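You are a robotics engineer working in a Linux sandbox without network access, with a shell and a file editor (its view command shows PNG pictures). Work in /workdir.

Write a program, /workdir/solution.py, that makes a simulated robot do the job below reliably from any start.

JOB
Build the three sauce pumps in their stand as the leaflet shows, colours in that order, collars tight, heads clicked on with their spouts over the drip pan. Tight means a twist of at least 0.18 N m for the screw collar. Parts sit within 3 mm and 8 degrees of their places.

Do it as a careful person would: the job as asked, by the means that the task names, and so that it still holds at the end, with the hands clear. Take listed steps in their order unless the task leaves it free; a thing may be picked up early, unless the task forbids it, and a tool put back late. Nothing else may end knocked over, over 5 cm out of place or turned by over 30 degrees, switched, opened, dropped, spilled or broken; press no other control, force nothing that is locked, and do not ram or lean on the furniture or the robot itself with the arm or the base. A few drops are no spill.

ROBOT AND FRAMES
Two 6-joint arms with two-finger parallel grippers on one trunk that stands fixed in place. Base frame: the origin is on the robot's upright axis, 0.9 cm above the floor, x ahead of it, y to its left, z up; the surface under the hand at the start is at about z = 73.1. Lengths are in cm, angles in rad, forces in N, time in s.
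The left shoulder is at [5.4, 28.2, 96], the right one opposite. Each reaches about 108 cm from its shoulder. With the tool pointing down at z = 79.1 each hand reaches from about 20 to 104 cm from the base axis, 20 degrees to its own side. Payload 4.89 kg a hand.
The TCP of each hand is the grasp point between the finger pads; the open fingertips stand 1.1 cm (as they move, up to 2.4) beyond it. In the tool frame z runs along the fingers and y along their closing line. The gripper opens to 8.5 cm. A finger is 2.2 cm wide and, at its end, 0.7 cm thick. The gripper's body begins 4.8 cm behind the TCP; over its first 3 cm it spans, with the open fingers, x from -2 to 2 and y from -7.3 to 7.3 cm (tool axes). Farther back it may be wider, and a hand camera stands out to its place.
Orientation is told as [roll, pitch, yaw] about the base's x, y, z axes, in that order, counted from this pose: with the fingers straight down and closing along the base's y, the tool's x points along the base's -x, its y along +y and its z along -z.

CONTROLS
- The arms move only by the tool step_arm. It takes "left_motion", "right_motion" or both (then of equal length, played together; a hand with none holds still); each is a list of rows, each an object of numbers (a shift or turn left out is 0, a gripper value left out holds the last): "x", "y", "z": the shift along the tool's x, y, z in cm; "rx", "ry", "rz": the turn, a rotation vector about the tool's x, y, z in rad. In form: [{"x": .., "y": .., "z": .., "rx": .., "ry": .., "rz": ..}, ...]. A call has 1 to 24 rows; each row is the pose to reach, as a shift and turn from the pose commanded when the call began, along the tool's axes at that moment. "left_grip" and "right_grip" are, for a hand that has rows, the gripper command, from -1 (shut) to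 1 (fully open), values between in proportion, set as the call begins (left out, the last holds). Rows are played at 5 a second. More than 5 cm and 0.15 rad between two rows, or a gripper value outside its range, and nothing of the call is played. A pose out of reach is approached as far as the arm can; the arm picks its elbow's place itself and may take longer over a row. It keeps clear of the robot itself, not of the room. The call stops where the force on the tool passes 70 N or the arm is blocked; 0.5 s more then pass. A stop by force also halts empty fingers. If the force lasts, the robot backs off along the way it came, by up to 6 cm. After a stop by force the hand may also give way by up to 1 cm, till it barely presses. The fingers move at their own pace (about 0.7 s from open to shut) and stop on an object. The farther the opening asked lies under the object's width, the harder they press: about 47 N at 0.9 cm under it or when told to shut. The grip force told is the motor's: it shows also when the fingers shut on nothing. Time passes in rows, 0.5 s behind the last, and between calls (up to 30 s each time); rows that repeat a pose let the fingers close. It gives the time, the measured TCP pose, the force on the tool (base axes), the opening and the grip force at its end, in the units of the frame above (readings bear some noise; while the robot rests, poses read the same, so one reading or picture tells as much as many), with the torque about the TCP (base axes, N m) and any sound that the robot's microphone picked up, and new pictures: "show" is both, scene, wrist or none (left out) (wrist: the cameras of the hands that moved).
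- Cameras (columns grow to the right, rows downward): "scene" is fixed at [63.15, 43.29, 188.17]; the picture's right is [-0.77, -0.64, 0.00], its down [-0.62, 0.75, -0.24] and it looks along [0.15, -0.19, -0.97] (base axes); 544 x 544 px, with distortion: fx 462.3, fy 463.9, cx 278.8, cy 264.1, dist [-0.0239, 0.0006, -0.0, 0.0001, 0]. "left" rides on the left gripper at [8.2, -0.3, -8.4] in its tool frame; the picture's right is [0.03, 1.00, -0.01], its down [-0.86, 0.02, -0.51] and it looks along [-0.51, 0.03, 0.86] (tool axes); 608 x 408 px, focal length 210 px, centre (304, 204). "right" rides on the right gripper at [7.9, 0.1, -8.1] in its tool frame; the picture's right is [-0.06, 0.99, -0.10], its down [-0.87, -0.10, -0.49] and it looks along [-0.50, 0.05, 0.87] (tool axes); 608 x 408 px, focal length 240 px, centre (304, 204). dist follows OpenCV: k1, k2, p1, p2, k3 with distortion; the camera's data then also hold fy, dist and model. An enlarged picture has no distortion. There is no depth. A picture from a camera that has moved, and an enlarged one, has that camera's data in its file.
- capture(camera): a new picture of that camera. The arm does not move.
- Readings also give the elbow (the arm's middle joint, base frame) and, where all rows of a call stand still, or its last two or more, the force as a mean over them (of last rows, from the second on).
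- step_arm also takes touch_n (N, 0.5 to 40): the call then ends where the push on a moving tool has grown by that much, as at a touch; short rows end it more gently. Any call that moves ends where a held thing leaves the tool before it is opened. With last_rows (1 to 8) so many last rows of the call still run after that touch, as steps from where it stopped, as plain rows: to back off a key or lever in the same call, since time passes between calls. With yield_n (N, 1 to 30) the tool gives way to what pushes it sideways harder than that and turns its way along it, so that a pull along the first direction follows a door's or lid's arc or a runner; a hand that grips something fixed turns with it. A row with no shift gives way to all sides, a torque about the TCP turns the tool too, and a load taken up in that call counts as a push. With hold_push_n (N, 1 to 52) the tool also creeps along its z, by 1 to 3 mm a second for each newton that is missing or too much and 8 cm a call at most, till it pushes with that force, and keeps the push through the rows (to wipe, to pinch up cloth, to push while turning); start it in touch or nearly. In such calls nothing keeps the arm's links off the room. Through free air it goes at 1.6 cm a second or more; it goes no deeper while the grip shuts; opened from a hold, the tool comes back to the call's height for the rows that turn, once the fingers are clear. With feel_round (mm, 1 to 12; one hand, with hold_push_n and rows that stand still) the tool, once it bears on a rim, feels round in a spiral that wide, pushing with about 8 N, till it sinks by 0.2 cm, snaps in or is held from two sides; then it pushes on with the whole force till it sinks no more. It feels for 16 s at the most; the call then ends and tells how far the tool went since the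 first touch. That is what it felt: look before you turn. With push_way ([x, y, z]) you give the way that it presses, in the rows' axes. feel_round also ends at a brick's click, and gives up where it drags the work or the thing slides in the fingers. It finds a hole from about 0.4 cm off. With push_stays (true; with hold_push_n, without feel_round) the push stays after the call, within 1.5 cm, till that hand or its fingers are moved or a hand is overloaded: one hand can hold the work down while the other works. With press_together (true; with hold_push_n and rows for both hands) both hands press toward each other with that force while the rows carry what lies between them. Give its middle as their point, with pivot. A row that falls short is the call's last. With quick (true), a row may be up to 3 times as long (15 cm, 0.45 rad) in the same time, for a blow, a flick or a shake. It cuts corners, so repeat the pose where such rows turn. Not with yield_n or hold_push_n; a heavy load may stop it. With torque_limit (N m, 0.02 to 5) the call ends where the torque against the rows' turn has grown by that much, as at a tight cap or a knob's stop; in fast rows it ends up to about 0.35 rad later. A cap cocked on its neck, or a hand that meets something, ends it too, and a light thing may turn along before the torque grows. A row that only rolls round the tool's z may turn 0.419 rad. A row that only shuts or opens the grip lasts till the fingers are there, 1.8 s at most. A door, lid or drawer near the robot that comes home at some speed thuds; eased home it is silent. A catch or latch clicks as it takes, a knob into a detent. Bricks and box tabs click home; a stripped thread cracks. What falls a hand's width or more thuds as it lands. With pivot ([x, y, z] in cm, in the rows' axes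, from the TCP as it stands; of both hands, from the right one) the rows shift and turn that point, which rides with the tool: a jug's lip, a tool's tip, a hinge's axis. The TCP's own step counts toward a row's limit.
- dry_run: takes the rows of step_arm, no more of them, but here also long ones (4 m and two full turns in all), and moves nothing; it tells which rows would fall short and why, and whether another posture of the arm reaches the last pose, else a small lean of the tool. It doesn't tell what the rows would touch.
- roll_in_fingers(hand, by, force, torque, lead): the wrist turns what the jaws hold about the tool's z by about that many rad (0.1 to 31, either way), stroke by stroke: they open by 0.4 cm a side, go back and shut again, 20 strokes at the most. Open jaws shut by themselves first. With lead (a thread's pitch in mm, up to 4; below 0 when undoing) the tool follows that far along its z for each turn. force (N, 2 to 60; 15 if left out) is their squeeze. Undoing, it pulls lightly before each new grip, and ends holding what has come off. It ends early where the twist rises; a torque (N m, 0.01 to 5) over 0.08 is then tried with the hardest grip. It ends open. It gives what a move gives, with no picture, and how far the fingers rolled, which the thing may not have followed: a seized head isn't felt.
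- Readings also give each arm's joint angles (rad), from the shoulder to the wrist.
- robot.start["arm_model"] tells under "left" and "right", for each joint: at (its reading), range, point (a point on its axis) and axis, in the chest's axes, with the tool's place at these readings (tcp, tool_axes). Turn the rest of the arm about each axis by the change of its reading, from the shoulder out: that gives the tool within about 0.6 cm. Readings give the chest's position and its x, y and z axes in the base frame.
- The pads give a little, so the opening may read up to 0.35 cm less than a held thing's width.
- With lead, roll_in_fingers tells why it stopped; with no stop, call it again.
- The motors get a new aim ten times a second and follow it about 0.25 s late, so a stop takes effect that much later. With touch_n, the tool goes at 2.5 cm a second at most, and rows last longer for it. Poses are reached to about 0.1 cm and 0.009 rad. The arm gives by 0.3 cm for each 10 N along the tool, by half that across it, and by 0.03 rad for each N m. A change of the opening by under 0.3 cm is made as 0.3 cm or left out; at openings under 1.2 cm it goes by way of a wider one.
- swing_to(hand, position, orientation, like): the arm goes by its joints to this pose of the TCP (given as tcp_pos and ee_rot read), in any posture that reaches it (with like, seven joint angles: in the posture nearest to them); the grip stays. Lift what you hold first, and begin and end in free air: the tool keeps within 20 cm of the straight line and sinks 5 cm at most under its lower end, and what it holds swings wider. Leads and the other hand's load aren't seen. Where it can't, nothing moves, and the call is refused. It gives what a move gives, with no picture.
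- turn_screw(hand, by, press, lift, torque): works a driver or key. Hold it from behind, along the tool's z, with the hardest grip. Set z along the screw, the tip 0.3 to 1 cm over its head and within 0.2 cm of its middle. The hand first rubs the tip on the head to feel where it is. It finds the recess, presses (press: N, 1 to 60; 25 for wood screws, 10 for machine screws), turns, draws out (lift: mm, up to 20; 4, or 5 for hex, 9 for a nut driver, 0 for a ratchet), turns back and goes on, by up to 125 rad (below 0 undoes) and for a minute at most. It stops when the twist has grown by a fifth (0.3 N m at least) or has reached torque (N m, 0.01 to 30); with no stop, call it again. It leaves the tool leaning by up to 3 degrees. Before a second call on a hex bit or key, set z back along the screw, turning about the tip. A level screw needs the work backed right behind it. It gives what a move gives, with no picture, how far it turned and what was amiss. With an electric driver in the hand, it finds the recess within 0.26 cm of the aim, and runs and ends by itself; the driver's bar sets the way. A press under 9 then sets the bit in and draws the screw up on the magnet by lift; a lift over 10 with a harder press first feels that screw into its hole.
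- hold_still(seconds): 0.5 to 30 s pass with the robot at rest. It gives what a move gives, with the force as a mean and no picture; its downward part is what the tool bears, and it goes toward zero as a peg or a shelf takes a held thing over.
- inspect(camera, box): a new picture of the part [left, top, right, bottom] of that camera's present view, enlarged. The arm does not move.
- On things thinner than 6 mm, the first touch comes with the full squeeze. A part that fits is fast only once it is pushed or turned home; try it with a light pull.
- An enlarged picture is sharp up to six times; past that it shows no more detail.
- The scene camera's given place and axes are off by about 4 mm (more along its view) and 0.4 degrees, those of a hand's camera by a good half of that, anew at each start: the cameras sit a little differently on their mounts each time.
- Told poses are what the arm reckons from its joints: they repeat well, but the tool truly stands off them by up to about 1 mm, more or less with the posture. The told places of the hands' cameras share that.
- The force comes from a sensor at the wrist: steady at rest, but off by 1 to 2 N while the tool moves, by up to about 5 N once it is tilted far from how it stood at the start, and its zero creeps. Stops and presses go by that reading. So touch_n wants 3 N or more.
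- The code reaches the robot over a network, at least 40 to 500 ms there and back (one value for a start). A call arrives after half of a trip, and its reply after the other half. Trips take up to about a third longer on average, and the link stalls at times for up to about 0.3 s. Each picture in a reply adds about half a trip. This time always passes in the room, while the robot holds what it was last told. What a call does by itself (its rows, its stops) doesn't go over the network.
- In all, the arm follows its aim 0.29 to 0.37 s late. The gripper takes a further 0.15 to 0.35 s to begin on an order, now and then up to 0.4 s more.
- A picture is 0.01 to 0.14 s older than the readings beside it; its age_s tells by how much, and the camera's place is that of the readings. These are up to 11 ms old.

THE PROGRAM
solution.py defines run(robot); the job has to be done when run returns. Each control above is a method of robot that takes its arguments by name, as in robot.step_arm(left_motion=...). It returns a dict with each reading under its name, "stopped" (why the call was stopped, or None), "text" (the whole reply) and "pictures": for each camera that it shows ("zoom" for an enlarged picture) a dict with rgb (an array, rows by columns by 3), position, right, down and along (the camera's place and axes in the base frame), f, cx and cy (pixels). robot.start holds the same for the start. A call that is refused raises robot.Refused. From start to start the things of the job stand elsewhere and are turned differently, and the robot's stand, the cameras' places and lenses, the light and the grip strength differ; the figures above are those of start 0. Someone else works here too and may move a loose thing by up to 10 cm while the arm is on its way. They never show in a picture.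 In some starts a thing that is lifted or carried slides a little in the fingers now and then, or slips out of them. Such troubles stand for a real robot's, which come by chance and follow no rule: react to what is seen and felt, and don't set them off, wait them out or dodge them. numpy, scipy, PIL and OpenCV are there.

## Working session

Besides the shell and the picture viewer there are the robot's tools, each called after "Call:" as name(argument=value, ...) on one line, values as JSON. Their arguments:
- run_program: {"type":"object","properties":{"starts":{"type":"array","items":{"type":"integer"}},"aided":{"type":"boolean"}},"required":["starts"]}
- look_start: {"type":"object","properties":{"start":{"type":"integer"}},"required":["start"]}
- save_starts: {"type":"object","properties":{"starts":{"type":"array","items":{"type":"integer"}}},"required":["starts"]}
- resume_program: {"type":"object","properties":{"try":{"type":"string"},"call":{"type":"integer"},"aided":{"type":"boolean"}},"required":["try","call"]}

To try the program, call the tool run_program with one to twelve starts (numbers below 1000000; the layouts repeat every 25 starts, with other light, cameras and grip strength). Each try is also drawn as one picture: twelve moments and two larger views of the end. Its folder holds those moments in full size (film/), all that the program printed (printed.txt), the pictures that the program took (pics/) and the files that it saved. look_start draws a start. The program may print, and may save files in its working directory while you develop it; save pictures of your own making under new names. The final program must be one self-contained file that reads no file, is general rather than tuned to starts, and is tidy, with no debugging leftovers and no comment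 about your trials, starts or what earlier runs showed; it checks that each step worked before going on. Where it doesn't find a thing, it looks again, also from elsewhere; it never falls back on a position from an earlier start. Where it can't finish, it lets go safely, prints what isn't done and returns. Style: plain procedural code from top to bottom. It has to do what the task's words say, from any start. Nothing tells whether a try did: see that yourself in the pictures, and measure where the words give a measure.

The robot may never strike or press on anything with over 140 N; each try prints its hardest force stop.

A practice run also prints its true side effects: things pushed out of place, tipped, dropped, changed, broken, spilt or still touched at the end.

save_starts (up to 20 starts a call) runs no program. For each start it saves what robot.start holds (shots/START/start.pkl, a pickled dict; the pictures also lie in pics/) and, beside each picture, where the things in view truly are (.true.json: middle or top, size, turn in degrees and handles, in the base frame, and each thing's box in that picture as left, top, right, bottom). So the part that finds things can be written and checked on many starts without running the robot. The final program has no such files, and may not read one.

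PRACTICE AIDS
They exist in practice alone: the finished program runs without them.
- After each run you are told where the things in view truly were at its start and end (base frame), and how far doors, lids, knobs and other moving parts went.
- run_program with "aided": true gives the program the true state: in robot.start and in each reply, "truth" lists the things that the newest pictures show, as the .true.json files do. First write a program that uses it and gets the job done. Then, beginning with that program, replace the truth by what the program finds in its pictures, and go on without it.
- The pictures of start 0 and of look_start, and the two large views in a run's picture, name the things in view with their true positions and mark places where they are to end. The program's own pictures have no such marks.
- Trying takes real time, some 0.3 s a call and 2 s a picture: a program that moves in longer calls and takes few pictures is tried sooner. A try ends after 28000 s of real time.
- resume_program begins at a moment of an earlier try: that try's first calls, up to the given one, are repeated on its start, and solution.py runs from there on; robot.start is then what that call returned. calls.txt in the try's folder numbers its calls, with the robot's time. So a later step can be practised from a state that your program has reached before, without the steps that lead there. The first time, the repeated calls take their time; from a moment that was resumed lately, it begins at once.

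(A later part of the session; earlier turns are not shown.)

```bash
cd /workdir && cat src/80_job.py src/x1.py src/z_log.py; cat build.sh sm.sh lg.sh ed.py ov.py dev.py; cat sim.py t8.py
```

```text
# ----------------------------------------------------------------------------
# Building a part in
# ----------------------------------------------------------------------------

# The leaflet's steps in their order: each kind's place in the stand (y, z), how far above that it
# first meets its counterpart, what it is lined up with, and the pushes that may take it home.
STEPS = {
    "plate": (-0.08, 2.52, 1.68, "stand", (5,)),
    "pan": (-4.46, 0.72, 0.85, "stand", (5,)),
    "bottle": (3.55, 0.74, 4.26, "stand", (8,)),
    "barrel": (3.55, 2.27, 9.55, "bottle", (8, 16)),
    "plunger": (3.55, 9.95, 3.42, "barrel", (20, 30, 40, 50)),
    "collar": (3.55, 10.7, 6.75, "barrel", (8,)),
    "head": (3.55, 16.18, 1.27, "collar", (14, 20, 26, 33, 41, 50)),
}
THREAD = 0.96
TWIST = 0.3


def holder_of(world, part):
    return next(thing for thing in all_of(world, STEPS[part.kind][3])
                if thing.kind == "stand" or thing.pump == part.pump)


def place_of(world, part, near=None):
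    """Where a part belongs; of the turns that look alike, the one nearest to a pose."""
    y, z = STEPS[part.kind][:2]
    pose = all_of(world, "stand")[0].pose @ shift(*np.multiply((POCKETS[part.pump], y, z), world.scale))
    if holder_of(world, part).kind != "stand":
        pose[:2, 3] = holder_of(world, part).pose[:2, 3]
    order = KINDS[part.kind][2] or 360
    turn = yaw_of(inverse(pose) @ (part.pose if near is None else near))
    return pose @ spin(z=round(turn * order / math.tau) * math.tau / order)


def height_of(world, part):
    """How high a part is above its place."""
    return part.pose[2, 3] - place_of(world, part)[2, 3]


def line_up(world, hand, goal):
    """Hold a part over its place and measure both; give the tool's pose with the part home."""
    part, holder = hand.load, holder_of(world, hand.load)
    depth = STEPS[part.kind][2] * world.scale
    for _ in range(3):
        before = goal @ inverse(hand.hold)
        mouth = apply(goal, box(-4, 4, -4, 4, min(depth - 3, 0), depth))
        picture = hover(world, hand, goal, depth + 3, [mouth])
        if refit(holder, [picture], world.things, IN_PLACE) < 0.3:
            raise Mishap(f"the {holder.kind} is not seen under the {part.kind}")
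        goal = place_of(world, part, goal)
        distance, angle = apart(before, goal @ inverse(hand.hold))
        if distance < 0.3 and angle < 0.04:
            break
    return goal @ inverse(hand.hold)


def lower_in(world, hand, tool):
    """Lower a part toward its place till it bears; a plate passes in front of the stand's wall."""
    depth = STEPS[hand.load.kind][2] * world.scale
    ahead = -0.35 * all_of(world, "stand")[0].pose[:3, 1] * (hand.load.kind == "plate")
    path = [hand.aim]
    for offset, step in ((ahead + (depth + 2) * UP, 0.5), (ahead + (depth + 0.35) * UP, 0.4),
                         ((depth + 0.35) * UP, 0.2), ((depth - 0.4) * UP, 0.1),
                         (0.4 * UP, 0.3), (-0.6 * UP, 0.1)):
        path += between(hand, path[-1], shift(*offset) @ tool, step)
    play(hand, path[1:], touch_n=4)


def push(hand, force, **feeling):
    """Push the load straight down with a force."""
    way = [float(part) for part in -hand.aim[2, :3]]
    play(hand, [hand.aim] * 8, hold_push_n=force, push_way=way, **feeling)


def screw_on(world, hand):
    """Take the collar anew along its axis and turn it till the twist rises."""
    collar, hand.load = hand.load, None
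    set_opening(hand, hand.width + 0.8)
    seat = place_of(world, collar)
    tool = frame(np.eye(3), seat[:3, 3]) @ spin(z=yaw_of(hand.tool @ spin(z=math.pi / 2)) - math.pi / 2)
    move(hand, shift(z=height_of(world, collar) + 0.4 + fingertip(hand.width)) @ tool @ DOWN, 0.5)
    for _ in range(3):
        note(hand, hand.robot.roll_in_fingers(hand=hand.name, by=20, force=25, torque=TWIST, lead=3.8))
        hand.aim = hand.tool
        if "torque asked" in hand.reply["text"]:
            place(collar, seat)
            return True
    return False


def drive_home(world, hand):
    """Push the held part in till it sinks no more or clicks, screw a collar tight, and let go."""
    part, clicks = hand.load, hand.clicks
    for force in STEPS[part.kind][4]:
        for _ in range(6):
            before = height_of(world, part)
            push(hand, force)
            sinking = -0.5 < height_of(world, part) < before - 0.12
            if hand.clicks > clicks or not sinking:
                break
        if hand.clicks > clicks or (part.kind != "head" and height_of(world, part) < 0.2):
            break
    if part.kind == "collar":
        part.fast = screw_on(world, hand)
    else:
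        part.fast = part.kind != "head" or hand.clicks > clicks
    release(hand)


def has_entered(world, part):
    """Whether a part stands straight in or on its counterpart."""
    off = inverse(place_of(world, part)) @ part.pose
    return (length(off[:2, 3]) < 0.4 and off[2, 2] > 0.99
            and -0.5 < off[2, 3] < STEPS[part.kind][2] * world.scale - 0.2)


def put_in(world, hand, goal):
    """Start a part into its counterpart, feeling for the opening if need be, and drive it home."""
    part = hand.load
    depth = STEPS[part.kind][2] * world.scale
    entered = {"plunger": depth - 0.4, "head": depth - 0.3, "collar": THREAD + 0.5}.get(part.kind, 0.5)
    if has_entered(world, part):
        straight = shift(z=height_of(world, part)) @ place_of(world, part)
        move(hand, straight @ inverse(hand.hold), touch_n=15)
        return drive_home(world, hand)
    lift(world, hand)
    for attempt in range(3):
        lower_in(world, hand, line_up(world, hand, goal))
        if height_of(world, part) > entered and part.kind != "plate":
            push(hand, min(STEPS[part.kind][4][0], 14))
        if entered < height_of(world, part) < depth + 0.45:
            push(hand, min(STEPS[part.kind][4][0], 14), feel_round=2 + attempt)
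        if height_of(world, part) < entered:
            return drive_home(world, hand)
        move(hand, shift(z=depth + 2 - height_of(world, part)) @ hand.aim, 0.5)
    raise Mishap(f"the {part.kind} does not go in")


def can_screw(hand, seats, stretch):
    """Whether a hand can stand straight over these seats of a collar with no more stretch."""
    return posture(hand, shift(z=9) @ seats @ DOWN).stretch < stretch


def build_in(world, part):
    goals = alike_poses(part, place_of(world, part))
    hand_costs = [[0 if part.kind != "collar" or can_screw(hand, goals[0], 80.4) else np.inf]
                  for hand in world.hands]
    carry(world, part, goals, hand_costs, put_in)


def misplaced(world, parts):
    """Look at the stand from two sides; give those of the parts that are not at their places."""
    point = np.mean([apply(place_of(world, part), part.shape.corners.max(axis=0) * UP)
                     for part in parts], axis=0)
    pictures = looks(world, point, 13, slants=(0.6, 0.8))
    wrong = []
    for part in parts:
        detach(world, part)
        last, seat = part.pose, place_of(world, part)
        place(part, seat)
        share = refit(part, pictures, world.things, SEATED)
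        off = inverse(seat) @ part.pose
        if share > 0.33 and length(off[:3, 3]) < 0.3 and length(turn_of(off)) < 0.1:
            place(part, seat @ shift(*off[:2, 3]) @ spin(z=yaw_of(off)))
            holder_of(world, part).parts.append(part)
        else:
            place(part, part.pose if share > 0.33 else last)
            wrong.append(part)
    return wrong


# ----------------------------------------------------------------------------
# The job
# ----------------------------------------------------------------------------

def building_site(world):
    """Where the stand should be, so that the fewest things need to be moved twice."""
    stand = all_of(world, "stand")[0]
    sites = np.array([shift(x, y, world.table) @ spin(z=-math.pi / 2)
                      for x in range(60, 90, 2) for y in range(-16, 40, 2)])
    margin = np.array([inside_table(world, apply(site, stand.shape.corners)[:, :2]).min()
                       for site in sites])
    sites, costs = sites[margin > -1], ramp(margin[margin > -1], 5, -1)
    half = stand.shape.corners[:, :2].max(axis=0)
    for number, thing in enumerate(without(world.things, stand)):
        offsets = (footprint(thing) - sites[:, None, :2, 3]) @ sites[:, :2, :2]
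        room = (np.abs(offsets) - half).max(axis=2).min(axis=1)
        price = 1 if thing.kind in STEPS and thing.kind not in ("plate", "plunger") else 30
        costs += price * (room < 3) + 0.5 * ramp(room, 9, 3)
        if thing.kind in STEPS and thing.kind != "barrel":
            pump = world.order.index(thing.colour) if thing.colour else number % 3
            seats = sites @ shift(POCKETS[pump], *STEPS[thing.kind][:2])
            goals = shift(z=STEPS[thing.kind][2] - 3) @ seats[:, None] @ turns(
                KINDS[thing.kind][2] or 4)
            grips = grips_of(thing, MAKESHIFT)
            ways = (grip_costs(world, grips, goals.reshape(-1, 4, 4))
                    + grip_costs(world, grips, [thing.pose])).min(axis=2)
            ways = ways.reshape(len(sites), -1, 2).min(axis=1)
            if thing.kind == "collar":
                able = np.transpose([can_screw(hand, seats, 79) for hand in world.hands])
                ways, costs = np.where(able, ways, np.inf), costs + 100 * ~able.any(axis=1)
            costs += np.minimum(ways.min(axis=1) / EXTRA_MOVE, price) * (room >= 3)
    return sites[np.argmin(costs)]


def set_stand(world):
    """Clear a site that the arms reach, set the stand there and measure it."""
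    stand = all_of(world, "stand")[0]
    site = building_site(world)
    ground = footprint(stand, site)
    for thing in without(world.things, stand):
        if cKDTree(ground).query(footprint(thing))[0].min() < 2.5:
            carry(world, thing, *free_poses(world, thing, [ground]))
    carry(world, stand, site[None])
    for hand in world.hands[::-1]:
        calibrate(world, hand, stand)


def next_part(world, kind, pump):
    """The part of a kind for a pump: that of its colour, or the one that is easiest to take."""
    def difficulty(part):
        tree = obstacles(without(world.things, part))
        return grip_costs(world, grips_of(part, MAKESHIFT), [part.pose], tree).min()

    return min((part for part in all_of(world, kind)
                if part.pump is None and part.colour in (None, world.order[pump])), key=difficulty)


def do_step(world, kind):
    """Build in all parts of a kind, and put right those that don't sit as they should."""
    for pump in (1,) if kind == "pan" else (0, 1, 2):
        part = next_part(world, kind, pump)
        part.pump = pump
        build_in(world, part)
    for _ in range(3):
        parts = all_of(world, kind)
        wrong = misplaced(world, parts)
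        wrong += [part for part in without(parts, *wrong) if not part.fast]
        if not wrong:
            return
        for part in wrong:
            print(f"a {kind} is not home; trying again")
            find_again(world, part)
            build_in(world, part)
    raise RuntimeError(f"a {kind} is not home")


def new_world(robot):
    hands = []
    for name, side in (("left", 1), ("right", -1)):
        hand = SimpleNamespace(robot=robot, name=name, side=side, load=None, clicks=0)
        note(hand, robot.start)
        shot = robot.capture(camera=name)["pictures"][name]
        axes = Rotation.from_matrix(np.transpose([shot["right"], shot["down"], shot["along"]]))
        hand.aim = hand.tool
        hand.mount = inverse(hand.tool) @ frame(axes.as_matrix(), shot["position"])
        hand.lens = make_picture(hand, shot)
        hands.append(hand)
    return SimpleNamespace(hands=hands, things=[], table=None, scale=0.96, border=None)


def tidy_up(world):
    """Put back the rack if it had to be moved, and take the hands clear."""
    for rack in all_of(world, "rack"):
        if rack.home is not None:
            carry(world, rack, rack.home[None])
    for hand in world.hands:
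        take_turn(world, hand)


def run(robot):
    world = new_world(robot)
    survey(world)
    world.border = table_border(world)
    world.order = read_leaflet(world)
    set_stand(world)
    for kind in STEPS:
        do_step(world, kind)
    tidy_up(world)

# dev: let go of loads at random moments of a carry
_R = SimpleNamespace(rng=None, n={}, p=0.45)
_travel0, _play0 = travel, play
def travel(world, hand, goal, opening=None):
    global play
    if _R.rng is None: _R.rng = np.random.default_rng(int(hand.robot.start['left_tcp_pos'][0] * 1000 + world.table * 1e4))
    L = hand.load
    if L and L.kind not in ('stand', 'rack') and apart(hand.aim, goal)[0] > 5 and not _R.n.get(id(L)) and _R.rng.random() < _R.p:
        _R.n[id(L)] = 1
        def play(hand, poses, opening=None):
            k = max(2, int(len(poses) * _R.rng.random() ** 1.3) - 2)
            _play0(hand, poses[:k]); LOG('DROP', _nm(L), '%d/%d' % (k, len(poses)), _p(L.pose), 'h%.1f' % (lowest(L, L.pose) - world.table))
            hand.load = None; _play0(hand, poses[k:k + 4], min(hand.width + 1.5, OPEN)); place(L, hand.tool @ hand.hold)
            raise Mishap('dropped')
    try: return _travel0(world, hand, goal, opening)
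    finally: play = _play0

# ---- development harness: logging, overlays, checkpoints (never part of the final file) ----
import pickle, time, os, traceback
np.set_printoptions(suppress=True, linewidth=200, precision=2)
_D = SimpleNamespace(calls=0, clock=0, log=None, world=None, n=0, raw=[], depth=0)
def LOG(*a):
    print('%d@%.0f' % (_D.calls, _D.clock), *a, file=_D.log, flush=True)
def _p(T):
    return '%s t%.0f y%.0f' % (T[:3, 3].round(2), math.degrees(math.acos(np.clip(T[2, 2], -1, 1))), math.degrees(yaw_of(T)))
def _nm(t): return getattr(t, 'kind', 'pads') + ((getattr(t, 'colour', None) or '')[:1].upper())
class _Robot:
    def __init__(s, r): s.r = r; s.start = r.start; s.Refused = r.Refused
    def __getattr__(s, n):
        def call(**k):
            r = getattr(s.r, n)(**k); _D.calls += 1; _D.clock = r.get('clock', _D.clock); _D.last = r
            if n not in ('capture', 'inspect'):
                ex = [l for l in r['text'].split('\n') if not l.startswith(('left_', 'right_', 'chest', 'clock', 'left joints', 'right joints'))]
                h = k.get('hand') or ('left' if 'left_motion' in k else 'right')
                g = {a: b for a, b in k.items() if not a.endswith(('_motion', '_grip'))}
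                ex = [l for l in ex if 'as much as was asked' not in l]
                if ex: LOG('   ~', g, r[h + '_tcp_pos'], 'F', r[h + '_contact_force'], 'M', r[h + '_ft_torque'], 'w', r[h + '_grip_width'], ' | '.join(ex))
            return r
        return call
def _wrap(name, after=None, before=None):
    f = globals().get(name)
    if not f: return
    def g(*a, **k):
        b = before(*a, **k) if before else None
        t0 = time.process_time(); r = f(*a, **k); _D.dt = time.process_time() - t0
        if after: after(r, b, *a, **k)
        return r
    globals()[name] = g
def _pic(r, b, hand, shot):
    r.call = _D.calls
    _D.raw.append(dict(call=_D.calls, hand=hand.name, tool=hand.tool, w=hand.opening, mount=hand.mount, **{k: shot[k] for k in ('f', 'cx', 'cy')}))
def _refit(r, b, thing, pictures, others, play, pivot=None):
    _D.depth -= 1; _fit(r, b, thing, pictures, others, pivot=pivot, play=play)
def _fit(r, b, thing, pictures, others=(), *a, **k):
    if _D.depth: return
    d = apply(thing.pose, thing.shape.middle) - apply(b, thing.shape.middle)
    if k.get('pivot') is not None: d = d @ k['pivot'][:3, :3]
    LOG('  held' if k.get('pivot') is not None else '  seat' if k.get('play') is SEATED else '  fit', _nm(thing), '%.2f' % r, 'd', d.round(2), '%.1fdeg' % math.degrees(apart(b, thing.pose)[1]), _p(thing.pose), *(['hue %.2f/%.2f' % (hue_of(colours_of(_D.world, thing, pictures)), thing.hue)] if getattr(thing, 'hue', None) is not None else []))
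    _D.raw.append(dict(fit=_nm(thing), calls=[p.call for p in pictures], pose=thing.pose, before=b, scale=thing.shape.scale, mount=pictures[0].hand.mount, share=r, held=k.get('pivot') is not None, play=k.get('play'), others=[(o.kind, o.pose) for o in others if o is not thing]))
    for pic in pictures[-2:]:
      if not hasattr(pic, 'drawn'): pic.drawn = (255 * (pic.rgb / 255.) ** .75).astype(np.uint8)
      v = edges_in_view(thing, pic, others)
      for (x, y), rim in zip(v.pixels, v.rim): cv2.circle(pic.drawn, (int(x * 16), int(y * 16)), 12, (0, 255, 0) if rim else (0, 160, 255), -1, cv2.LINE_AA, 4)
      cv2.imwrite('o%03d.jpg' % pic.call, pic.drawn[..., ::-1], [cv2.IMWRITE_JPEG_QUALITY, 80])
def _in(*a, **k): _D.depth += 1
def _searched(r, b, world, kind, pictures, *a, **k):
    s = [(_p(t.pose), round(match(world, t, pictures, play=FIXED, doubt=.03), 2)) for t in r[0]]; _D.depth -= 1
    LOG('search', kind, '%.0fs' % _D.dt, *s, ('doubt', r[1]) if r[1] else '')
def _table(r, b, world, *a): _D.depth -= 1; LOG('table', r, world.table, world.scale)
def _plan(r, b, world, thing, *a, **k):
    LOG('PLAN', _nm(thing), '%.0fs' % _D.dt, _p(thing.pose), *((r.hand.name, 'w%.1f' % r.grip.width, 'take', _p(thing.pose @ r.grip.pose), 'leave', _p(r.goal @ r.grip.pose), '' if r.final else 'VIA') if r else ['NONE']))
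def CHECK(world, tag):
    strip = lambda o, bad: {k: v for k, v in vars(o).items() if k not in bad}
    pickle.dump(dict(calls=_D.calls, world=strip(world, ('hands', 'things')), hands=[strip(h, ('robot', 'lens', 'reply')) for h in world.hands],
                     things=[dict(strip(t, ('shape',)), scale=t.shape.scale, parts=[[o is p for o in world.things].index(True) for p in t.parts]) for t in world.things]), open('c%03d.pkl' % _D.calls, 'wb'))
    LOG('== checkpoint', tag)
def RESTORE(robot, path):
    c = pickle.load(open(path, 'rb')); _D.calls = c['calls']; world = new_world(robot); vars(world).update(c['world'])
    for h, d in zip(world.hands, c['hands']): vars(h).update(d)
    for d in c['things']: world.things.append(SimpleNamespace(shape=sized(design(d['kind']), d.pop('scale')), **d))
    for t in world.things: t.parts = [world.things[i] for i in t.parts]
    return world
_wrap('refit', _refit, lambda t, *a, **k: (_in(), t.pose)[1])
_wrap('make_picture', _pic); _wrap('fit', _fit, lambda t, *a, **k: t.pose); _wrap('search', _searched, _in); _wrap('find_table', _table, _in); _wrap('plan_move', _plan)
def _bb(r, b, *a): _D.depth -= 1; LOG('block %.2f' % r[0], r[1] and _p(r[1].pose))
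def _bp(r, b, w, t, poses, pics):
    _D.depth -= 1; LOG('  best of', len(poses)); _fit(r, t.pose, t, pics, w.things)
_wrap('best_block', _bb, _in); _wrap('best_pose', _bp, _in); _wrap('tumbled', lambda r, b, *a: LOG('  tumbled %.0fs' % _D.dt))
_wrap('turn_name_up', lambda r, b, w, t, p: LOG('  name up', t.pose[:3, 2]))
_wrap('read_leaflet', lambda r, b, w: LOG('order', r)); _wrap('building_site', lambda r, b, w: LOG('site', _p(r)))
_wrap('calibrate', lambda r, b, w, h, t: LOG('CAL', h.name, t.kind, 'table %.2f scale %.4f' % (w.table, w.scale), (h.mount @ inverse(b))[:3, 3], turn_of(h.mount @ inverse(b)) * 1e3), lambda w, h, t: h.mount)
def print(*a, _print=print, **k):
    _print(*a, **k) if k else LOG('PRINT', *a)
_wrap('grasp', lambda r, b, w, h, t, g: LOG('  grasped w %.2f/%.2f' % (h.opening, g.width)))
_wrap('lower_in', lambda r, b, w, h, t: LOG('  lowered', _nm(h.load), '%.2f' % height_of(w, h.load)))
_wrap('push', lambda r, b, h, f, **k: LOG('  pushed', f, k or '', '%.2f' % height_of(_D.world, h.load), 'F%.0f' % h.force[2], 'clicks', h.clicks))
def _chk(w, kind='stand'):
    h = w.hands[1]; move(h, h.aim); CHECK(w, kind)
_wrap('do_step', None, _chk); _wrap('set_stand', None, _chk)
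_wrap('find_again', lambda r, b, w, t, *a: LOG('found again', _nm(t), _p(t.pose)), lambda w, t, *a: LOG('FIND AGAIN', _nm(t)))
_wrap('new_world', lambda r, b, *a: setattr(_D, 'world', r))
_run = run
def run(robot):
    _D.log = open('log.txt', 'w')
    try: _run(_Robot(robot))
    except Exception: LOG('CRASH', ' < '.join('%s:%d' % (f.name, f.lineno) for f in traceback.extract_tb(__import__('sys').exc_info()[2])[::-1] if f.name != 'g'), traceback.format_exc().split('\n')[-2])
    finally: pickle.dump(_D.raw, open('raw.pkl', 'wb')); LOG('cpu %.0f' % time.process_time())
#!/bin/sh
# ./build.sh final | ./build.sh [extra dev file]
cd /workdir
if [ "$1" = final ]; then cat src/[0-9]*.py > solution.py; else cat src/[0-9]*.py $1 src/z_log.py > solution.py; fi
python3 -m py_compile solution.py && wc -l solution.py
#!/bin/sh
# sm.sh RUNNO : mishaps of all starts of a run
for d in runs/$1_start*; do echo "== $d"; grep -E "PRINT|CRASH|DROP|found again" $d/log.txt | grep -v "PRINT dropped" | sed -E 's/@[0-9]+//; s/; trying again//; s/found again [a-zA-Z]+/=>/; s/PRINT (the )?//; s/(\.[0-9])[0-9]/\1/g; s/ +/ /g; s/\[ /[/g; s/ y-?[0-9]+//; s/< run.*Error//; s/is not where it was seen/unseen/' | cut -c1-160 | tr '\n' '|'; echo; done
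#!/bin/sh
# lg.sh RUN from-call [grep -v pattern]
awk -v a=${2:-0} -F@ '$1+0>=a' /workdir/runs/$1/log.txt | grep -v "${3:-pads}" | sed -E "s/'push_way': \[[^]]*\]//; s/stopped in row ([0-9]+) \((left|right) hand\)/r\1/; s/the force on the tool changed by as much as was asked/touch/; s/; the commanded pose.*//; s/ +/ /g; s/'//g; s/\[ /[/g" | cut -c1-${W:-220}
def sub(path, old, new):
    path='/workdir/src/'+path; s=open(path).read(); assert s.count(old)==1,(path,old,s.count(old)); open(path,'w').write(s.replace(old,new))
def cut(path, a, b, new):
    path='/workdir/src/'+path; s=open(path).read(); i=s.index(a); j=s.index(b,i+1) if b else len(s); open(path,'w').write(s[:i]+new+s[j:])
# python3 ov.py run cols scale call... : montage of overlay (or raw) pictures by call number
import sys,os,glob,pickle,mont
def files(run):
    R=[r for r in pickle.load(open(f'/workdir/runs/{run}/raw.pkl','rb')) if 'call' in r]
    F=sorted(glob.glob(f'/workdir/runs/{run}/pics/*.png'),key=lambda f:int(os.path.basename(f).split('_')[0]))
    return {r['call']:(f,r) for r,f in zip(R,F[len(F)-len(R):])}
if __name__=='__main__':
    out=[]
    if os.path.exists('tmp/a.png'): os.remove('tmp/a.png')
    for a in sys.argv[3:]:
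        if '_' in a: run=a; F=files(run); continue
        c=min(F,key=lambda c:abs(c-int(a.rstrip('r')))); o=f'runs/{run}/o{c:03d}.jpg'
        out.append(o if os.path.exists(o) and not a.endswith('r') else F[c][0])
    mont.mont(out,'tmp/a.png',int(sys.argv[1]),float(sys.argv[2]))
# loads the sources for offline work
import pickle,glob,json,time,mont
for f in sorted(glob.glob('/workdir/src/[0-9]*.py')): exec(compile(open(f).read(),f,'exec'))
np.set_printoptions(suppress=True,linewidth=200)
def told(p): return frame(Rotation.from_matrix(np.stack([p['right'],p['down'],p['along']],1)).as_matrix(),p['position'])
def load(run,tags=None):
    P=pickle.load(open(f'/workdir/runs/{run}/pics.pkl','rb')); hands={}; out=[]
    for p in P:
        if p['hand']=='scene' or tags and p['tag'] not in tags: continue
        h=hands.setdefault(p['hand'],SimpleNamespace(name=p['hand'],mount=inverse(p['tool'])@told(p)))
        h.tool=p['tool']; h.opening=p['w']; q=make_picture(h,p); q.tag=p['tag']; q.w=p['w']; q.raw=p; out.append(q)
    return out,hands
def overlay(pic,things,others=(),k=1,gamma=1,r=10):
    im=(255*(pic.rgb/255.)**gamma).astype(np.uint8); im[pic.free==0]=im[pic.free==0]*0.7+(0,0,70)
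    im=cv2.resize(im,None,fx=k,fy=k,interpolation=cv2.INTER_CUBIC)
    for t in things:
        v=edges_in_view(t,pic,others)
        for (x,y),rim in zip((v.pixels+.5)*k-.5,v.rim): cv2.circle(im,(int(round(x*16)),int(round(y*16))),r,(0,255,0) if rim else (0,160,255),-1,cv2.LINE_AA,4)
    return im
import ov
from PIL import Image
def replay(run):
    """recorded fits of a run, and a getter for its pictures"""
    F=ov.files(run); R=[r for r in pickle.load(open(f'/workdir/runs/{run}/raw.pkl','rb')) if 'fit' in r]
    def pics(calls,mount=None):
        H={}; out=[]
        for c in calls:
            f,r=F[c]; h=H.setdefault(r['hand'],SimpleNamespace(name=r['hand'],mount=r['mount'] if mount is None else mount))
            h.tool=r['tool']; h.opening=r['w']; q=make_picture(h,dict(r,rgb=np.array(Image.open(f).convert('RGB')))); q.call=c; q.w=r['w']; out.append(q)
        return out
    return R,pics,F
def rebuild(r):
    kind=r['fit'].rstrip('RBY'); w=SimpleNamespace(scale=r['scale'])
    return new_thing(w,kind,r['before']),[new_thing(w,k,p) for k,p in r['others']]
# planner-only simulation on stored or shuffled layouts
from dev import *
import dev, sys
G=vars(dev); MR=make_room
def world_of(k):
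    table,scale,T=pickle.load(open(f'tmp/world{k}.pkl','rb'))
    hands=[SimpleNamespace(name=n,side=s,load=None,opening=8.5) for n,s in (('left',1),('right',-1))]
    for h in hands: h.aim=h.tool=rest_pose(h)
    w=SimpleNamespace(hands=hands,things=[],table=table,scale=scale,order=['red','brown','yellow'])
    for kind,pose,col in T:
        t=new_thing(w,kind,pose); t.colour=col; w.things.append(t)
    return w
def draw(w,tag='',k=3):
    im=np.full((75*k,145*k,3),255,np.uint8)
    px=lambda p:np.stack([(95-p[:,1])*k,(125-p[:,0])*k],1).round().astype(int)
    for x in (57,80,100): cv2.line(im,*px(np.array([[x,95],[x,-50]])),(220,220,220))
    for y in (0,50): cv2.line(im,*px(np.array([[50,y],[125,y]])),(220,220,220))
    for t in w.things:
        c=dict(pan=(0,0,0),stand=(200,100,0),head=(0,0,255),bottle=(0,140,255),barrel=(0,160,0),collar=(0,0,0)).get(t.kind,(140,140,140))
        for p in px(footprint(t)): cv2.circle(im,p,1,c,-1)
    cv2.putText(im,str(tag),(5,15),0,.5,(0,0,0)); return im
def shuffle(w,seed):
    """new places for the small parts, like the task's own"""
    r=np.random.default_rng(seed); S=all_of(w,'stand')[0]; P=np.concatenate([footprint(t) for t in w.things]); x0=P[:,0].min(); y0=S.pose[1,3]
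    L=[t for t in w.things if t.kind in ('bottle','barrel','head','collar')]; rest=without(w.things,*L)
    for t in L:
        tree=cKDTree(np.concatenate([footprint(o) for o in rest]))
        while 1:
            m=middle_of(t); left=t.kind in('bottle','barrel')
            p=shift(r.uniform(x0,110 if t.kind=='barrel' else 104),y0+(r.uniform(5,55) if left else -r.uniform(5,50)))@spin(z=r.uniform(0,6.3))@shift(-m[0],-m[1])@t.pose
            f=footprint(t,p)
            if tree.query(f)[0].min()>1.5 and f[:,0].min()>x0: break
        t.pose=p; rest.append(t)
def dry(k,seed=0):
    w=world_of(k); log=[]
    if k==8: all_of(w,'leaflet')[0].pose=shift(106,15,w.table+.45)@spin(z=-math.pi/2)
    while len(all_of(w,'barrel'))<3 or len(all_of(w,'bottle'))<3 or len(all_of(w,'collar'))<3:
        R=all_of(w,'rack')[0]; b=all_of(w,'barrel')[0]; m=middle_of(b)
        t=new_thing(w,'barrel',R.pose@shift(1,13,m[2]-w.table)@spin(z=3.0)@spin(x=1.447)@shift(*-b.shape.middle)); w.things.append(t)
    all_of(w,'rack')[0].parts=all_of(w,'plunger'); all_of(w,'block')[0].parts=all_of(w,'plate')
    for kind in('bottle','plate','head'):
        for t,c in zip(all_of(w,kind),np.random.default_rng(k+seed).permutation(w.order)): t.colour=c
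    if seed: shuffle(w,seed*100+k)
    w.border=table_border(w)
    def g(world,hand,thing,grip):
        detach(world,thing); hand.load=thing; hand.grip=grip; T=thing.pose@grip.pose; hand.t0=math.degrees(math.acos(min(1,-T[2,2])))
    def tag(hand,goal): return '%s%s%d/%d'%(hand.load.kind[:3],hand.name[0].upper(),hand.t0,math.degrees(math.acos(min(1,-(goal@hand.grip.pose)[2,2])))+.5)+('*%g'%hand.grip.cost if hand.grip.cost else '')
    def pd(world,hand,goal): log.append('('+tag(hand,goal)+')'); place(hand.load,goal); hand.load=None
    def pi(world,hand,goal): log.append(tag(hand,goal)); place(hand.load,goal); hand.load.fast=True; holder_of(world,hand.load).parts.append(hand.load); hand.load=None
    G.update(grasp=g,lift=lambda *a:None,put_down=pd,put_in=pi,calibrate=lambda *a:None,misplaced=lambda *a:[]); carry.__defaults__=(0.0,pd)
    def mr(world,thing,*a):
        tree=obstacles(without(world.things,thing)); gr=grips_of(thing)
        log.append('ROOM %s %s free%d/%d'%(thing.kind,apply(thing.pose,[(0,0,0),(0,0,10)])[:,:2].round().astype(int).tolist(),np.isfinite(grip_costs(world,gr,[thing.pose],tree)).sum(),np.isfinite(grip_costs(world,gr,[thing.pose])).sum()))
        if sum('ROOM' in l for l in log)>3: raise RuntimeError('loop')
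        MR(world,thing,*a)
    G.update(make_room=mr); t0=time.time()
    try:
        set_stand(w)
        for kind in STEPS: do_step(w,kind)
        R=all_of(w,'rack')[0]
        if R.home is not None: carry(w,R,R.home[None])
    except Exception as e: log.append('FAIL '+repr(e)); cv2.imwrite(f'tmp/f{k}_{seed}.png',draw(w,(k,seed),5))
    print(k,seed,'%.0fs'%(time.time()-t0),all_of(w,'stand')[0].pose[:2,3].round(),' '.join(l for l in log if V or l[0] in '(RF' or '*3' in l or '/6' in l or '/45' in l and l[:3]!='bar'),flush=True)
    return w
V=0
if __name__=='__main__':
    for a in sys.argv[1:]: dry(*map(int,a.split('.')))
from dev import *
import sys
def world_at(run):
    c=pickle.load(open(sorted(glob.glob(f'runs/{run}/c*.pkl'))[0],'rb')); w=SimpleNamespace(**c['world']); w.things=[]
    for d in c['things']: w.things.append(SimpleNamespace(shape=sized(design(d['kind']),d.pop('scale')),**d))
    for t in w.things: t.parts=[]
    return w
if __name__=='__main__':
  import sim
  for k in range(12):
    P,H=load(f'008_start{k}',['survey']); w=sim.world_of(k); B=all_of(w,'block')[0]
    w.things=[t for t in w.things if t.kind not in('plate','block','barrel')]; t0=time.time()
    s,b=best_block(w,P,BENCH); print(k,round(s,2),round(length(b.pose[:2,3]-B.pose[:2,3]),1),'%.0fs'%(time.time()-t0),end=' | ')
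```

```bash
cd /workdir && ./lg.sh 015_start9 0 "pads" | awk -F@ '$1+0<150' | head -90
```

```text
30@43 table True 74.70615185615081 0.9229175946688196
30@43 search leaflet 0s ([104.18 5.81 74.71] t0 y-95, 0.63) 
30@43 search head 0s ([76.15 13.29 74.71] t0 y-53, 0.77) ([78.6 0.6 74.71] t0 y-42, 0.74) 
39@88 fit head 0.76 d [0. 0.01 0. ] 0.6deg [78.6 0.6 74.71] t0 y-42
39@88 fit head 0.75 d [0.03 0.03 0. ] 0.2deg [78.63 0.63 74.71] t0 y-42
39@88 fit head 0.78 d [0.01 -0.14 0. ] 0.3deg [78.64 0.49 74.71] t0 y-42
39@88 fit head 0.74 d [-0.1 0.08 0. ] 0.3deg [78.54 0.57 74.72] t0 y-42
39@88 fit head 0.85 d [0.08 0. -0.04] 0.1deg [78.62 0.57 74.68] t0 y-42
39@88 CAL right head table 74.68 scale 0.9455 [-0.01 -0.01 -0. ] [0.89 -1.63 -1.84]
39@88 search bottle 0s ([98.1 65.2 74.68] t0 y-3, 0.73) ([76.57 59.91 74.68] t0 y37, 0.64) 
49@118 fit bottle 0.72 d [-0.01 0.04 -0.14] 0.4deg [76.58 59.97 74.54] t0 y36
49@118 fit bottle 0.83 d [-0.05 -0.09 -0.07] 0.3deg [76.54 59.86 74.47] t0 y36
49@118 fit bottle 0.50 d [-0.06 0.04 -0.04] 0.3deg [76.45 59.91 74.43] t0 y36
49@118 FIND AGAIN bottle
56@136 best of 13
56@136 fit bottle 0.67 d [0. 0. 0.] 0.0deg [76.55 59.97 74.51] t1 y36
56@136 tumbled 4s
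56@136 best of 17
56@136 fit bottle 0.67 d [0. 0. 0.] 0.0deg [76.53 60. 74.51] t1 y-144
60@151 best of 1
60@151 fit bottle 0.71 d [0. 0. 0.] 0.0deg [76.57 59.86 74.5 ] t0 y-144
60@151 found again bottle [76.54 59.88 74.68] t0 y-144
69@175 fit bottle 0.74 d [-0.07 0.04 -0.07] 0.6deg [76.5 59.92 74.61] t0 y-144
69@175 fit bottle 0.61 d [0.08 0. -0.1 ] 0.6deg [76.55 59.95 74.51] t0 y-144
69@175 fit bottle 0.65 d [-0.1 -0.08 -0.06] 0.8deg [76.45 59.83 74.45] t0 y-143
69@175 fit bottle 0.76 d [0.12 -0.06 -0.01] 0.6deg [76.57 59.77 74.44] t0 y-144
69@175 fit bottle 0.72 d [-0.07 0.12 0.18] 0.1deg [76.5 59.89 74.62] t0 y-144
69@175 CAL left bottle table 74.62 scale 0.9343 [-0. 0.02 -0. ] [0.42 0.32 0.84]
69@175 search bottle 0s ([98.14 65.2 74.62] t0 y-3, 0.81) ([76.6 59.92 74.62] t0 y37, 0.73) ([99.94 34.41 74.62] t0 y-4, 0.69) 
69@175 search pan 0s ([73.34 30.27 74.62] t0 y94, 0.75) 
69@175 search stand 0s ([89.6 17.69 74.62] t0 y-77, 0.52) 
69@175 search rack 0s ([94.47 48.74 74.62] t0 y-102, 0.61) 
69@175 search head 0s ([76.13 13.28 74.62] t0 y-52, 0.76) ([78.59 0.55 74.62] t0 y-42, 0.74) ([76.88 -16.31 74.62] t0 y-67, 0.68) 
69@175 search collar 0s ([94.71 -6.88 74.62] t0 y-1, 0.76) ([85.2 0.89 74.62] t0 y-1, 0.76) ([66.81 -5.26 74.62] t0 y1, 0.73) 
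69@175 block 0.47 [91.19 -20.8 74.62] t0 y76
77@227 block 0.69 [91.2 -20.73 74.62] t0 y76
77@227 fit block 0.59 d [-0.04 -0.01 0. ] 0.1deg [91.16 -20.74 74.62] t0 y76
77@227 search barrel 0s ([83.05 35.55 75.04] t83 y102, 0.7) ([69.4 67.05 75.04] t83 y104, 0.67) (doubt, [array([105.01, 24.06, 75.83]), array([91.03, 39.3 , 75.89]), array([104.18, 14.9 , 75.84]), array([65.51, 84.2 , 75
82@254 search barrel 1s (doubt, [array([103.73, 8.48, 75.85])])
86@265 search barrel 1s (doubt, [array([77.28, 21.32, 75.84]), array([103.29, 49.22, 75.85]), array([108.75, 26.59, 75.85]), array([75.82, 39.5 , 75.79])])
90@276 search barrel 1s (doubt, [array([96.44, 20.53, 75.86])])
94@288 search barrel 1s (doubt, [array([82.43, 88.64, 75.85]), array([64.05, 66.76, 75.82]), array([65.67, 84.73, 75.86])])
98@300 search barrel 0s ([102.1 53.32 75.04] t83 y86, 0.52) 
101@309 fit leaflet 0.71 d [-0.01 0.22 0.01] 0.1deg [104.16 6.01 74.71] t0 y-95
101@309 order [brown, yellow, red]
102@311 == checkpoint stand
102@311 site [78. 18. 74.62] t0 y-90
102@311 PLAN pan 0s [73.34 30.27 74.62] t0 y94 left w4.9 take [73.34 30.27 77.3 ] t180 y94 leave [82. 48. 77.3] t180 y-120 
105@325 fit pan 0.77 d [0.1 -0.02 0.01] 0.0deg [73.44 30.25 74.62] t0 y94
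108@334 grasped w 4.96/4.90
111@342 held pan 0.95 d [0.05 -0. 0.43] 0.2deg [81.91 47.99 76.61] t0 y-120
115@351 PLAN headR 3s [76.13 13.28 74.62] t0 y-52 right w2.9 take [76.13 13.28 77.74] t180 y-142 leave [86. -8. 77.74] t180 y180 
118@364 fit headR 0.81 d [0.05 -0.01 0.01] 0.1deg [76.18 13.26 74.62] t0 y-53 hue 0.07/-0.01
121@373 grasped w 2.96/2.90
124@379 held headR 0.83 d [0.15 -0.03 -0.17] 0.6deg [85.89 -8.04 77.29] t0 y-90 hue 0.07/-0.01
128@389 PLAN stand 0s [89.6 17.69 74.62] t0 y-77 left w6.4 take [92.81 18.53 78.69] t165 y103 leave [81.32 18.09 78.69] t165 y90 
131@398 fit stand 0.68 d [0.14 0.08 0.05] 0.3deg [89.74 17.77 74.67] t0 y-77
134@408 PRINT the fingers did not get the stand; trying again
136@413 FIND AGAIN stand
143@431 best of 15
143@431 fit stand 0.67 d [0. 0. 0.] 0.0deg [89.79 17.69 74.56] t2 y-77
147@447 best of 1
147@447 fit stand 0.66 d [0. 0. 0.] 0.0deg [89.77 17.71 74.51] t2 y-77
147@447 found again stand [89.77 17.71 74.62] t0 y-77
147@447 PLAN stand 0s [89.77 17.71 74.62] t0 y-77 left w6.4 take [92.98 18.55 78.69] t165 y103 leave [81.32 18.09 78.69] t165 y90 
```

```bash
cd /workdir && ./sm.sh 015; ls runs/015_start9 | grep -v "^o[0-9]"
```

```text
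== runs/015_start25
68 DROP pan 14/18 [71.9 -4.0 75.6 ] t0 h2.4|84 => [72.0 -5.6 73.1] t0|137 DROP plateR 9/29 [81.6 -8.1 76.5] t2 h3.5|151 => [79.1 -7.5 73.2] t90|251 DROP bottleB 2/32 [73.4 51.7 80.2] t0 h7.2|326 => [73.6 57.2 75.6] t90|348 DROP bottleY 2/23 [75.4 38.7 77.2 ] t0 h4.1|362 => [76.2 38.2 73.0] t0|403 DROP barrel 22/26 [76.1 19.9 87.6] t11 h14.5|567 CRASH find_again:1476 < carry:1642 < build_in:1794 < do_step:1880 : a barrel is lost|
== runs/015_start27
120 DROP plateR 26/36 [74.5 2.3 82.3] t0 h7.5|133 => [80.7 0.4 75.0] t90|182 DROP plateY 2/29 [90.8 -22.7 79.3] t0 h4.5|196 => [91.6 -19.8 76.5] t0|253 DROP bottleB 13/27 [83.8 23.3 84.3] t1 h9.5|267 => [87.7 14.9 77.4] t90|299 DROP bottleY 21/26 [75.5 12.7 88.3] t0 h13.5|313 => [73.2 10.2 75.5] t0|336 DROP barrel 2/18 [83.3 39.4 83.1] t83 h7.9|350 => [82.6 37.0 75.2] t83|435 DROP plunger 22/28 [76.9 11.7 90.3] t0 h15.5|462 => [77.6 23.8 75.5] t91|491 barrel is not seen under the collar|492 DROP collar 2/43 [74.5 24.8 94.3] t4 h19.4|550 => [102.6 1.3 76.8] t90|659 DROP headY 2/18 [72.6 -7.1 77.5] t0 h2.7|673 => [72.7 -5.5 74.8] t0|
== runs/015_start3
68 DROP pan 2/28 [69.2 18.4 81.9] t0 h6.9|82 => [70.7 18.1 75.1] t0|151 DROP plateY 2/23 [81.9 -14.9 79.6] t0 h4.5|165 => [82.0 -11.8 75.3] t71|262 DROP bottleR 22/27 [80.5 13.8 88.6] t1 h13.6|276 => [81.3 10.4 75.8 ] t0|297 barrel slipped out of the fingers|310 => [69.9 37.2 75.5 ] t83|331 DROP barrel 2/16 [89.8 26.2 83.8] t84 h8.2|345 => [89.2 22.5 75.5 ] t83|441 DROP plunger 17/25 [81.3 30.6 91.4] t1 h16.4|455 => [82.0 32.9 75.7] t91|455 CRASH make_room:1623 < carry:1631 < build_in:1794 < do_step:1880 : the plunger can't be reached|
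== runs/015_start6
100 DROP plateB 2/22 [73.7 0.4 78.5] t0 h4.5|114 => [73.9 8.9 77.9] t179|191 a pan is not home|202 => [79.7 23.9 77.0] t176|202 CRASH make_room:1623 < carry:1631 < build_in:1794 < do_step:1890 : the pan can't be reached|
== runs/015_start8
270 pan slipped out of the fingers|284 => [84.5 -25.1 74.5] t0|342 DROP bottleY 9/15 [73.3 3.2 83.0] t0 h8.5|356 => [65.7 -2.2 77.0] t90|382 DROP barrel 5/22 [58.5 42.2 78.8] t65 h4.0|396 => [57.5 39.9 74.9] t83|417 DROP barrel 3/30 [86.0 51.8 79.0] t81 h4.2|432 => [86.9 49.0 74.9] t83|473 DROP plunger 12/17 [76.3 27.6 88.9] t0 h14.4|487 => [76.4 27.1 79.2] t1|525 plunger slipped out of the fingers|550 => [98.4 27.4 75.2] t91|550 CRASH make_room:1623 < carry:1631 < build_in:1794 < do_step:1880 : the plunger can't be reached|
== runs/015_start9
60 => [76.5 59.8 74.6] t0|134 fingers did not get the stand|147 => [89.7 17.7 74.6] t0|153 fingers did not get the stand|166 => [89.6 17.6 74.6] t0|172 fingers did not get the stand|185 => [89.8 17.6 74.6] t0|191 fingers did not get the stand|204 => [89.7 17.7 74.6] t0|210 fingers did not get the stand|223 => [89.7 17.7 74.6] t0|229 fingers did not get the stand|242 => [89.7 17.7 74.6] t0|248 fingers did not get the stand|272 => [89.8 17.6 74.6] t0|278 fingers did not get the stand|291 => [89.7 17.7 74.6] t0|297 fingers did not get the stand|310 => [89.7 17.7 74.6] t0|316 fingers did not get the stand|329 => [89.7 17.7 74.6] t0|335 fingers did not get the stand|359 => [89.7 17.7 74.6] t0|365 fingers did not get the stand|378 => [89.7 17.7 74.6] t0|384 fingers did not get the stand|408 => [89.7 17.7 74.6] t0|414 fingers did not get the stand|427 => [89.8 17.6 74.6] t0|427 CRASH carry:1643 < set_stand:1860 : the stand could not be brought to its place|
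c102.pkl
calls.txt
film
film.png
log.txt
pics
printed.txt
raw.pkl
solution.py
```

```bash
cd /workdir && for d in runs/01[45]_start*; do grep -A3 "PLAN stand" $d/log.txt | grep -E "PLAN|grasped" | head -2 | sed -E 's/.*(left|right) w/\1 w/; s/take \[[^]]*\]//; s/leave.*//' | tr '\n' ' '; grep "CAL" $d/log.txt | sed -E 's/.*CAL (\w+) (\w+) table ([0-9.]+) scale ([0-9.]+).*/\3 \4/' | tr '\n' '|'; echo $d; done; sed -n 130,137p runs/015_start9/calls.txt | cut -c1-300
```

```text
left w6.5  t0 y123  91@266   grasped w 6.60/6.51 73.17 0.9750|73.19 0.9568|73.22 0.9619|73.07 0.9656|runs/014_start0
left w6.6  t0 y90  120@335   grasped w 6.63/6.58 73.15 0.9785|73.11 0.9679|73.06 0.9710|73.09 0.9696|runs/014_start1
left w0.6  t0 y86  118@356   grasped w 0.57/0.56 74.94 0.9505|74.96 0.9401|74.99 0.9426|75.01 0.9412|runs/014_start2
left w6.4  t0 y105  91@244   grasped w 6.43/6.40 73.64 0.9534|73.54 0.9418|73.58 0.9447|73.54 0.9442|runs/014_start4
left w6.6  t0 y93  83@237   grasped w 6.67/6.60 73.77 0.9826|73.79 0.9702|73.74 0.9727|73.71 0.9761|runs/014_start5
left w6.7  t0 y-165  82@232   grasped w 6.76/6.67 75.01 0.9975|74.99 0.9807|74.96 0.9872|74.91 0.9888|runs/014_start7
74.66 0.9329|74.58 0.9216|runs/014_start8
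74.55 0.9483|74.46 0.9398|runs/014_start9
left w6.5  t180 y123  101@294   grasped w 6.60/6.54 73.18 0.9729|73.15 0.9619|73.25 0.9599|73.06 0.9682|runs/015_start25
left w0.6  t180 y86  83@247   grasped w 0.56/0.56 74.98 0.9495|75.03 0.9368|74.91 0.9435|74.87 0.9456|runs/015_start27
left w6.4  t180 y168  101@334   grasped w 6.44/6.37 74.95 0.9468|75.11 0.9362|74.85 0.9429|75.08 0.9407|runs/015_start3
left w6.4  t180 y-127  65@185   grasped w 6.48/6.41 74.18 0.9542|74.13 0.9422|74.17 0.9449|74.01 0.9470|runs/015_start6
left w6.3  t180 y86  188@588   grasped w 6.33/6.26 74.55 0.9360|74.64 0.9202|74.52 0.9285|74.53 0.9276|runs/015_start8
left w6.4  t165 y103  left w6.4  t165 y103  74.68 0.9455|74.62 0.9343|runs/015_start9
130 398.5 s step_arm
131 398.8 s inspect
132 401.7 s step_arm
133 405.4 s step_arm
134 407.9 s step_arm
135 410.9 s step_arm
136 412.9 s step_arm
137 417.2 s step_arm
```

```bash
cd /workdir && for d in runs/01[45]_start*; do echo $d; grep -E "held pan|lowered pan|seat pan" $d/log.txt | sed -E 's/@[0-9]+//; s/ +/ /g; s/deg .*/deg/' | tr '\n' '|'; echo; done
```

```text
runs/014_start0
82 held pan 0.72 d [0.01 0.03 0.01] 0.4deg|
runs/014_start1
200 held pan 0.81 d [-0.02 -0. -0.05] 0.8deg|201 lowered pan 0.93|210 seat pan 0.70 d [ 0.23 -0.04 0.19] 0.2deg|
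runs/014_start2
108 held pan 0.92 d [-0.05 0.03 -0.02] 0.5deg|
runs/014_start4
174 held pan 0.69 d [-0.04 0.02 0.05] 0.7deg|176 lowered pan -0.06|183 seat pan 0.69 d [-0.04 -0.05 -0.08] 0.1deg|
runs/014_start5
74 held pan 0.83 d [0. 0.01 0.03] 0.1deg|165 held pan 0.72 d [-0.04 -0. 0.03] 1.0deg|166 lowered pan 0.00|173 seat pan 0.61 d [ 0. -0.06 -0.08] 0.1deg|
runs/014_start7
164 held pan 0.79 d [-0.06 -0.04 0.12] 0.6deg|165 lowered pan -0.07|172 seat pan 0.76 d [ 0.06 0.01 -0.09] 0.5deg|
runs/014_start8

runs/014_start9

runs/015_start25
92 held pan 0.89 d [-0.01 -0.01 0.02] 0.2deg|220 held pan 0.84 d [-0.03 0.04 0.13] 0.6deg|221 lowered pan -0.04|228 seat pan 0.72 d [ 0.05 -0.03 0.08] 0.2deg|
runs/015_start27
73 held pan 0.91 d [-0.02 0.01 0.07] 0.1deg|223 held pan 0.79 d [-0.02 0.04 0.08] 0.7deg|224 lowered pan -0.03|231 seat pan 0.65 d [ 0.06 -0.12 0.05] 0.1deg|
runs/015_start3
91 held pan 0.82 d [0.02 0.04 0.15] 0.6deg|206 held pan 0.82 d [-0.06 0.06 0. ] 1.1deg|207 lowered pan 0.97|216 seat pan 0.39 d [-0.01 -0.22 0.04] 1.8deg|
runs/015_start6
181 held pan 0.72 d [-0.17 -0.12 0.36] 1.8deg|182 lowered pan 0.64|191 seat pan 0.70 d [0.05 0.18 0.44] 1.9deg|
runs/015_start8
178 held pan 0.85 d [ 0.02 -0.01 0.06] 0.6deg|293 held pan 0.86 d [-0.02 0.08 0.34] 1.1deg|295 held pan 0.85 d [0.02 0.02 0.1 ] 0.6deg|296 lowered pan 0.56|305 seat pan 0.71 d [ 0.08 -0.09 -0.07] 0.3deg|
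runs/015_start9
111 held pan 0.95 d [ 0.05 -0. 0.43] 0.2deg|
```

```bash
cd /workdir && W=200 ./lg.sh 015_start6 168 | head -40; python3 ov.py 2 1 015_start9 111 015_start6 178 180 191
```

```text
172@473 seat plateR 0.70 d [-0.03 -0.03 0.01] 1.3deg [83.89 23.99 76.43] t0 y88 hue 0.13/0.16
172@473 seat plateB 0.60 d [-0.03 0.04 0.04] 0.1deg [84.02 31.63 76.44] t0 y89 hue 0.52/0.52
172@473 seat plateY 0.72 d [-0.06 -0.04 0.02] 0.1deg [83.73 16.41 76.45] t0 y89 hue 0.84/0.76
173@475 == checkpoint pan
173@475 PLAN pan 0s [66.19 13.78 74.01] t0 y85 left w0.2 take [63.82 13.98 77.81] t180 y85 leave [77.39 24.14 78.52] t180 y89 
175@478 fit pan 0.79 d [-0.01 0.06 0. ] 0.3deg [66.18 13.85 74.01] t0 y85
178@487 grasped w 0.27/0.19
181@491 held pan 0.72 d [-0.17 -0.12 0.36] 1.8deg [79.62 23.92 78.11] t2 y89
181@491 fit stand 0.58 d [-0.1 -0.05 -0.13] 0.0deg [83.88 23.96 73.9 ] t0 y-91
182@496 lowered pan 0.64
183@498 pushed 5 0.41 F4 clicks 0
184@500 pushed 5 0.21 F3 clicks 0
185@503 pushed 5 0.20 F5 clicks 0
191@516 seat pan 0.70 d [0.05 0.18 0.44] 1.9deg [79.72 24.25 75.03] t2 y88
191@516 PRINT a pan is not home; trying again
191@516 FIND AGAIN pan
198@534 best of 1
198@534 fit pan 0.65 d [0. 0. 0.] 0.0deg [79.55 24. 74.47] t1 y89
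198@534 tumbled 4s
198@534 best of 17
198@534 fit pan 0.67 d [0. 0. 0.] 0.0deg [79.73 24.31 76.63] t172 y89
202@550 best of 1
202@550 fit pan 0.73 d [0. 0. 0.] 0.0deg [79.74 23.96 77.02] t176 y88
202@550 found again pan [79.74 23.96 77.02] t176 y88
202@550 PLAN pan 0s [79.74 23.96 77.02] t176 y88 NONE
202@550 PLAN pan 0s [79.74 23.96 77.02] t176 y88 NONE
202@550 PLAN pan 0s [79.74 23.96 77.02] t176 y88 NONE
202@550 PLAN pan 0s [79.74 23.96 77.02] t176 y88 NONE
202@550 PLAN pan 0s [79.74 23.96 77.02] t176 y88 NONE
202@550 PLAN pan 0s [79.74 23.96 77.02] t176 y88 NONE
202@550 PLAN pan 0s [79.74 23.96 77.02] t176 y88 NONE
202@550 PLAN pan 0s [79.74 23.96 77.02] t176 y88 NONE
202@550 CRASH make_room:1623 < carry:1631 < build_in:1794 < do_step:1890 < run:1924 < run:2031 RuntimeError: the pan cant be reached
202@550 cpu 105
```

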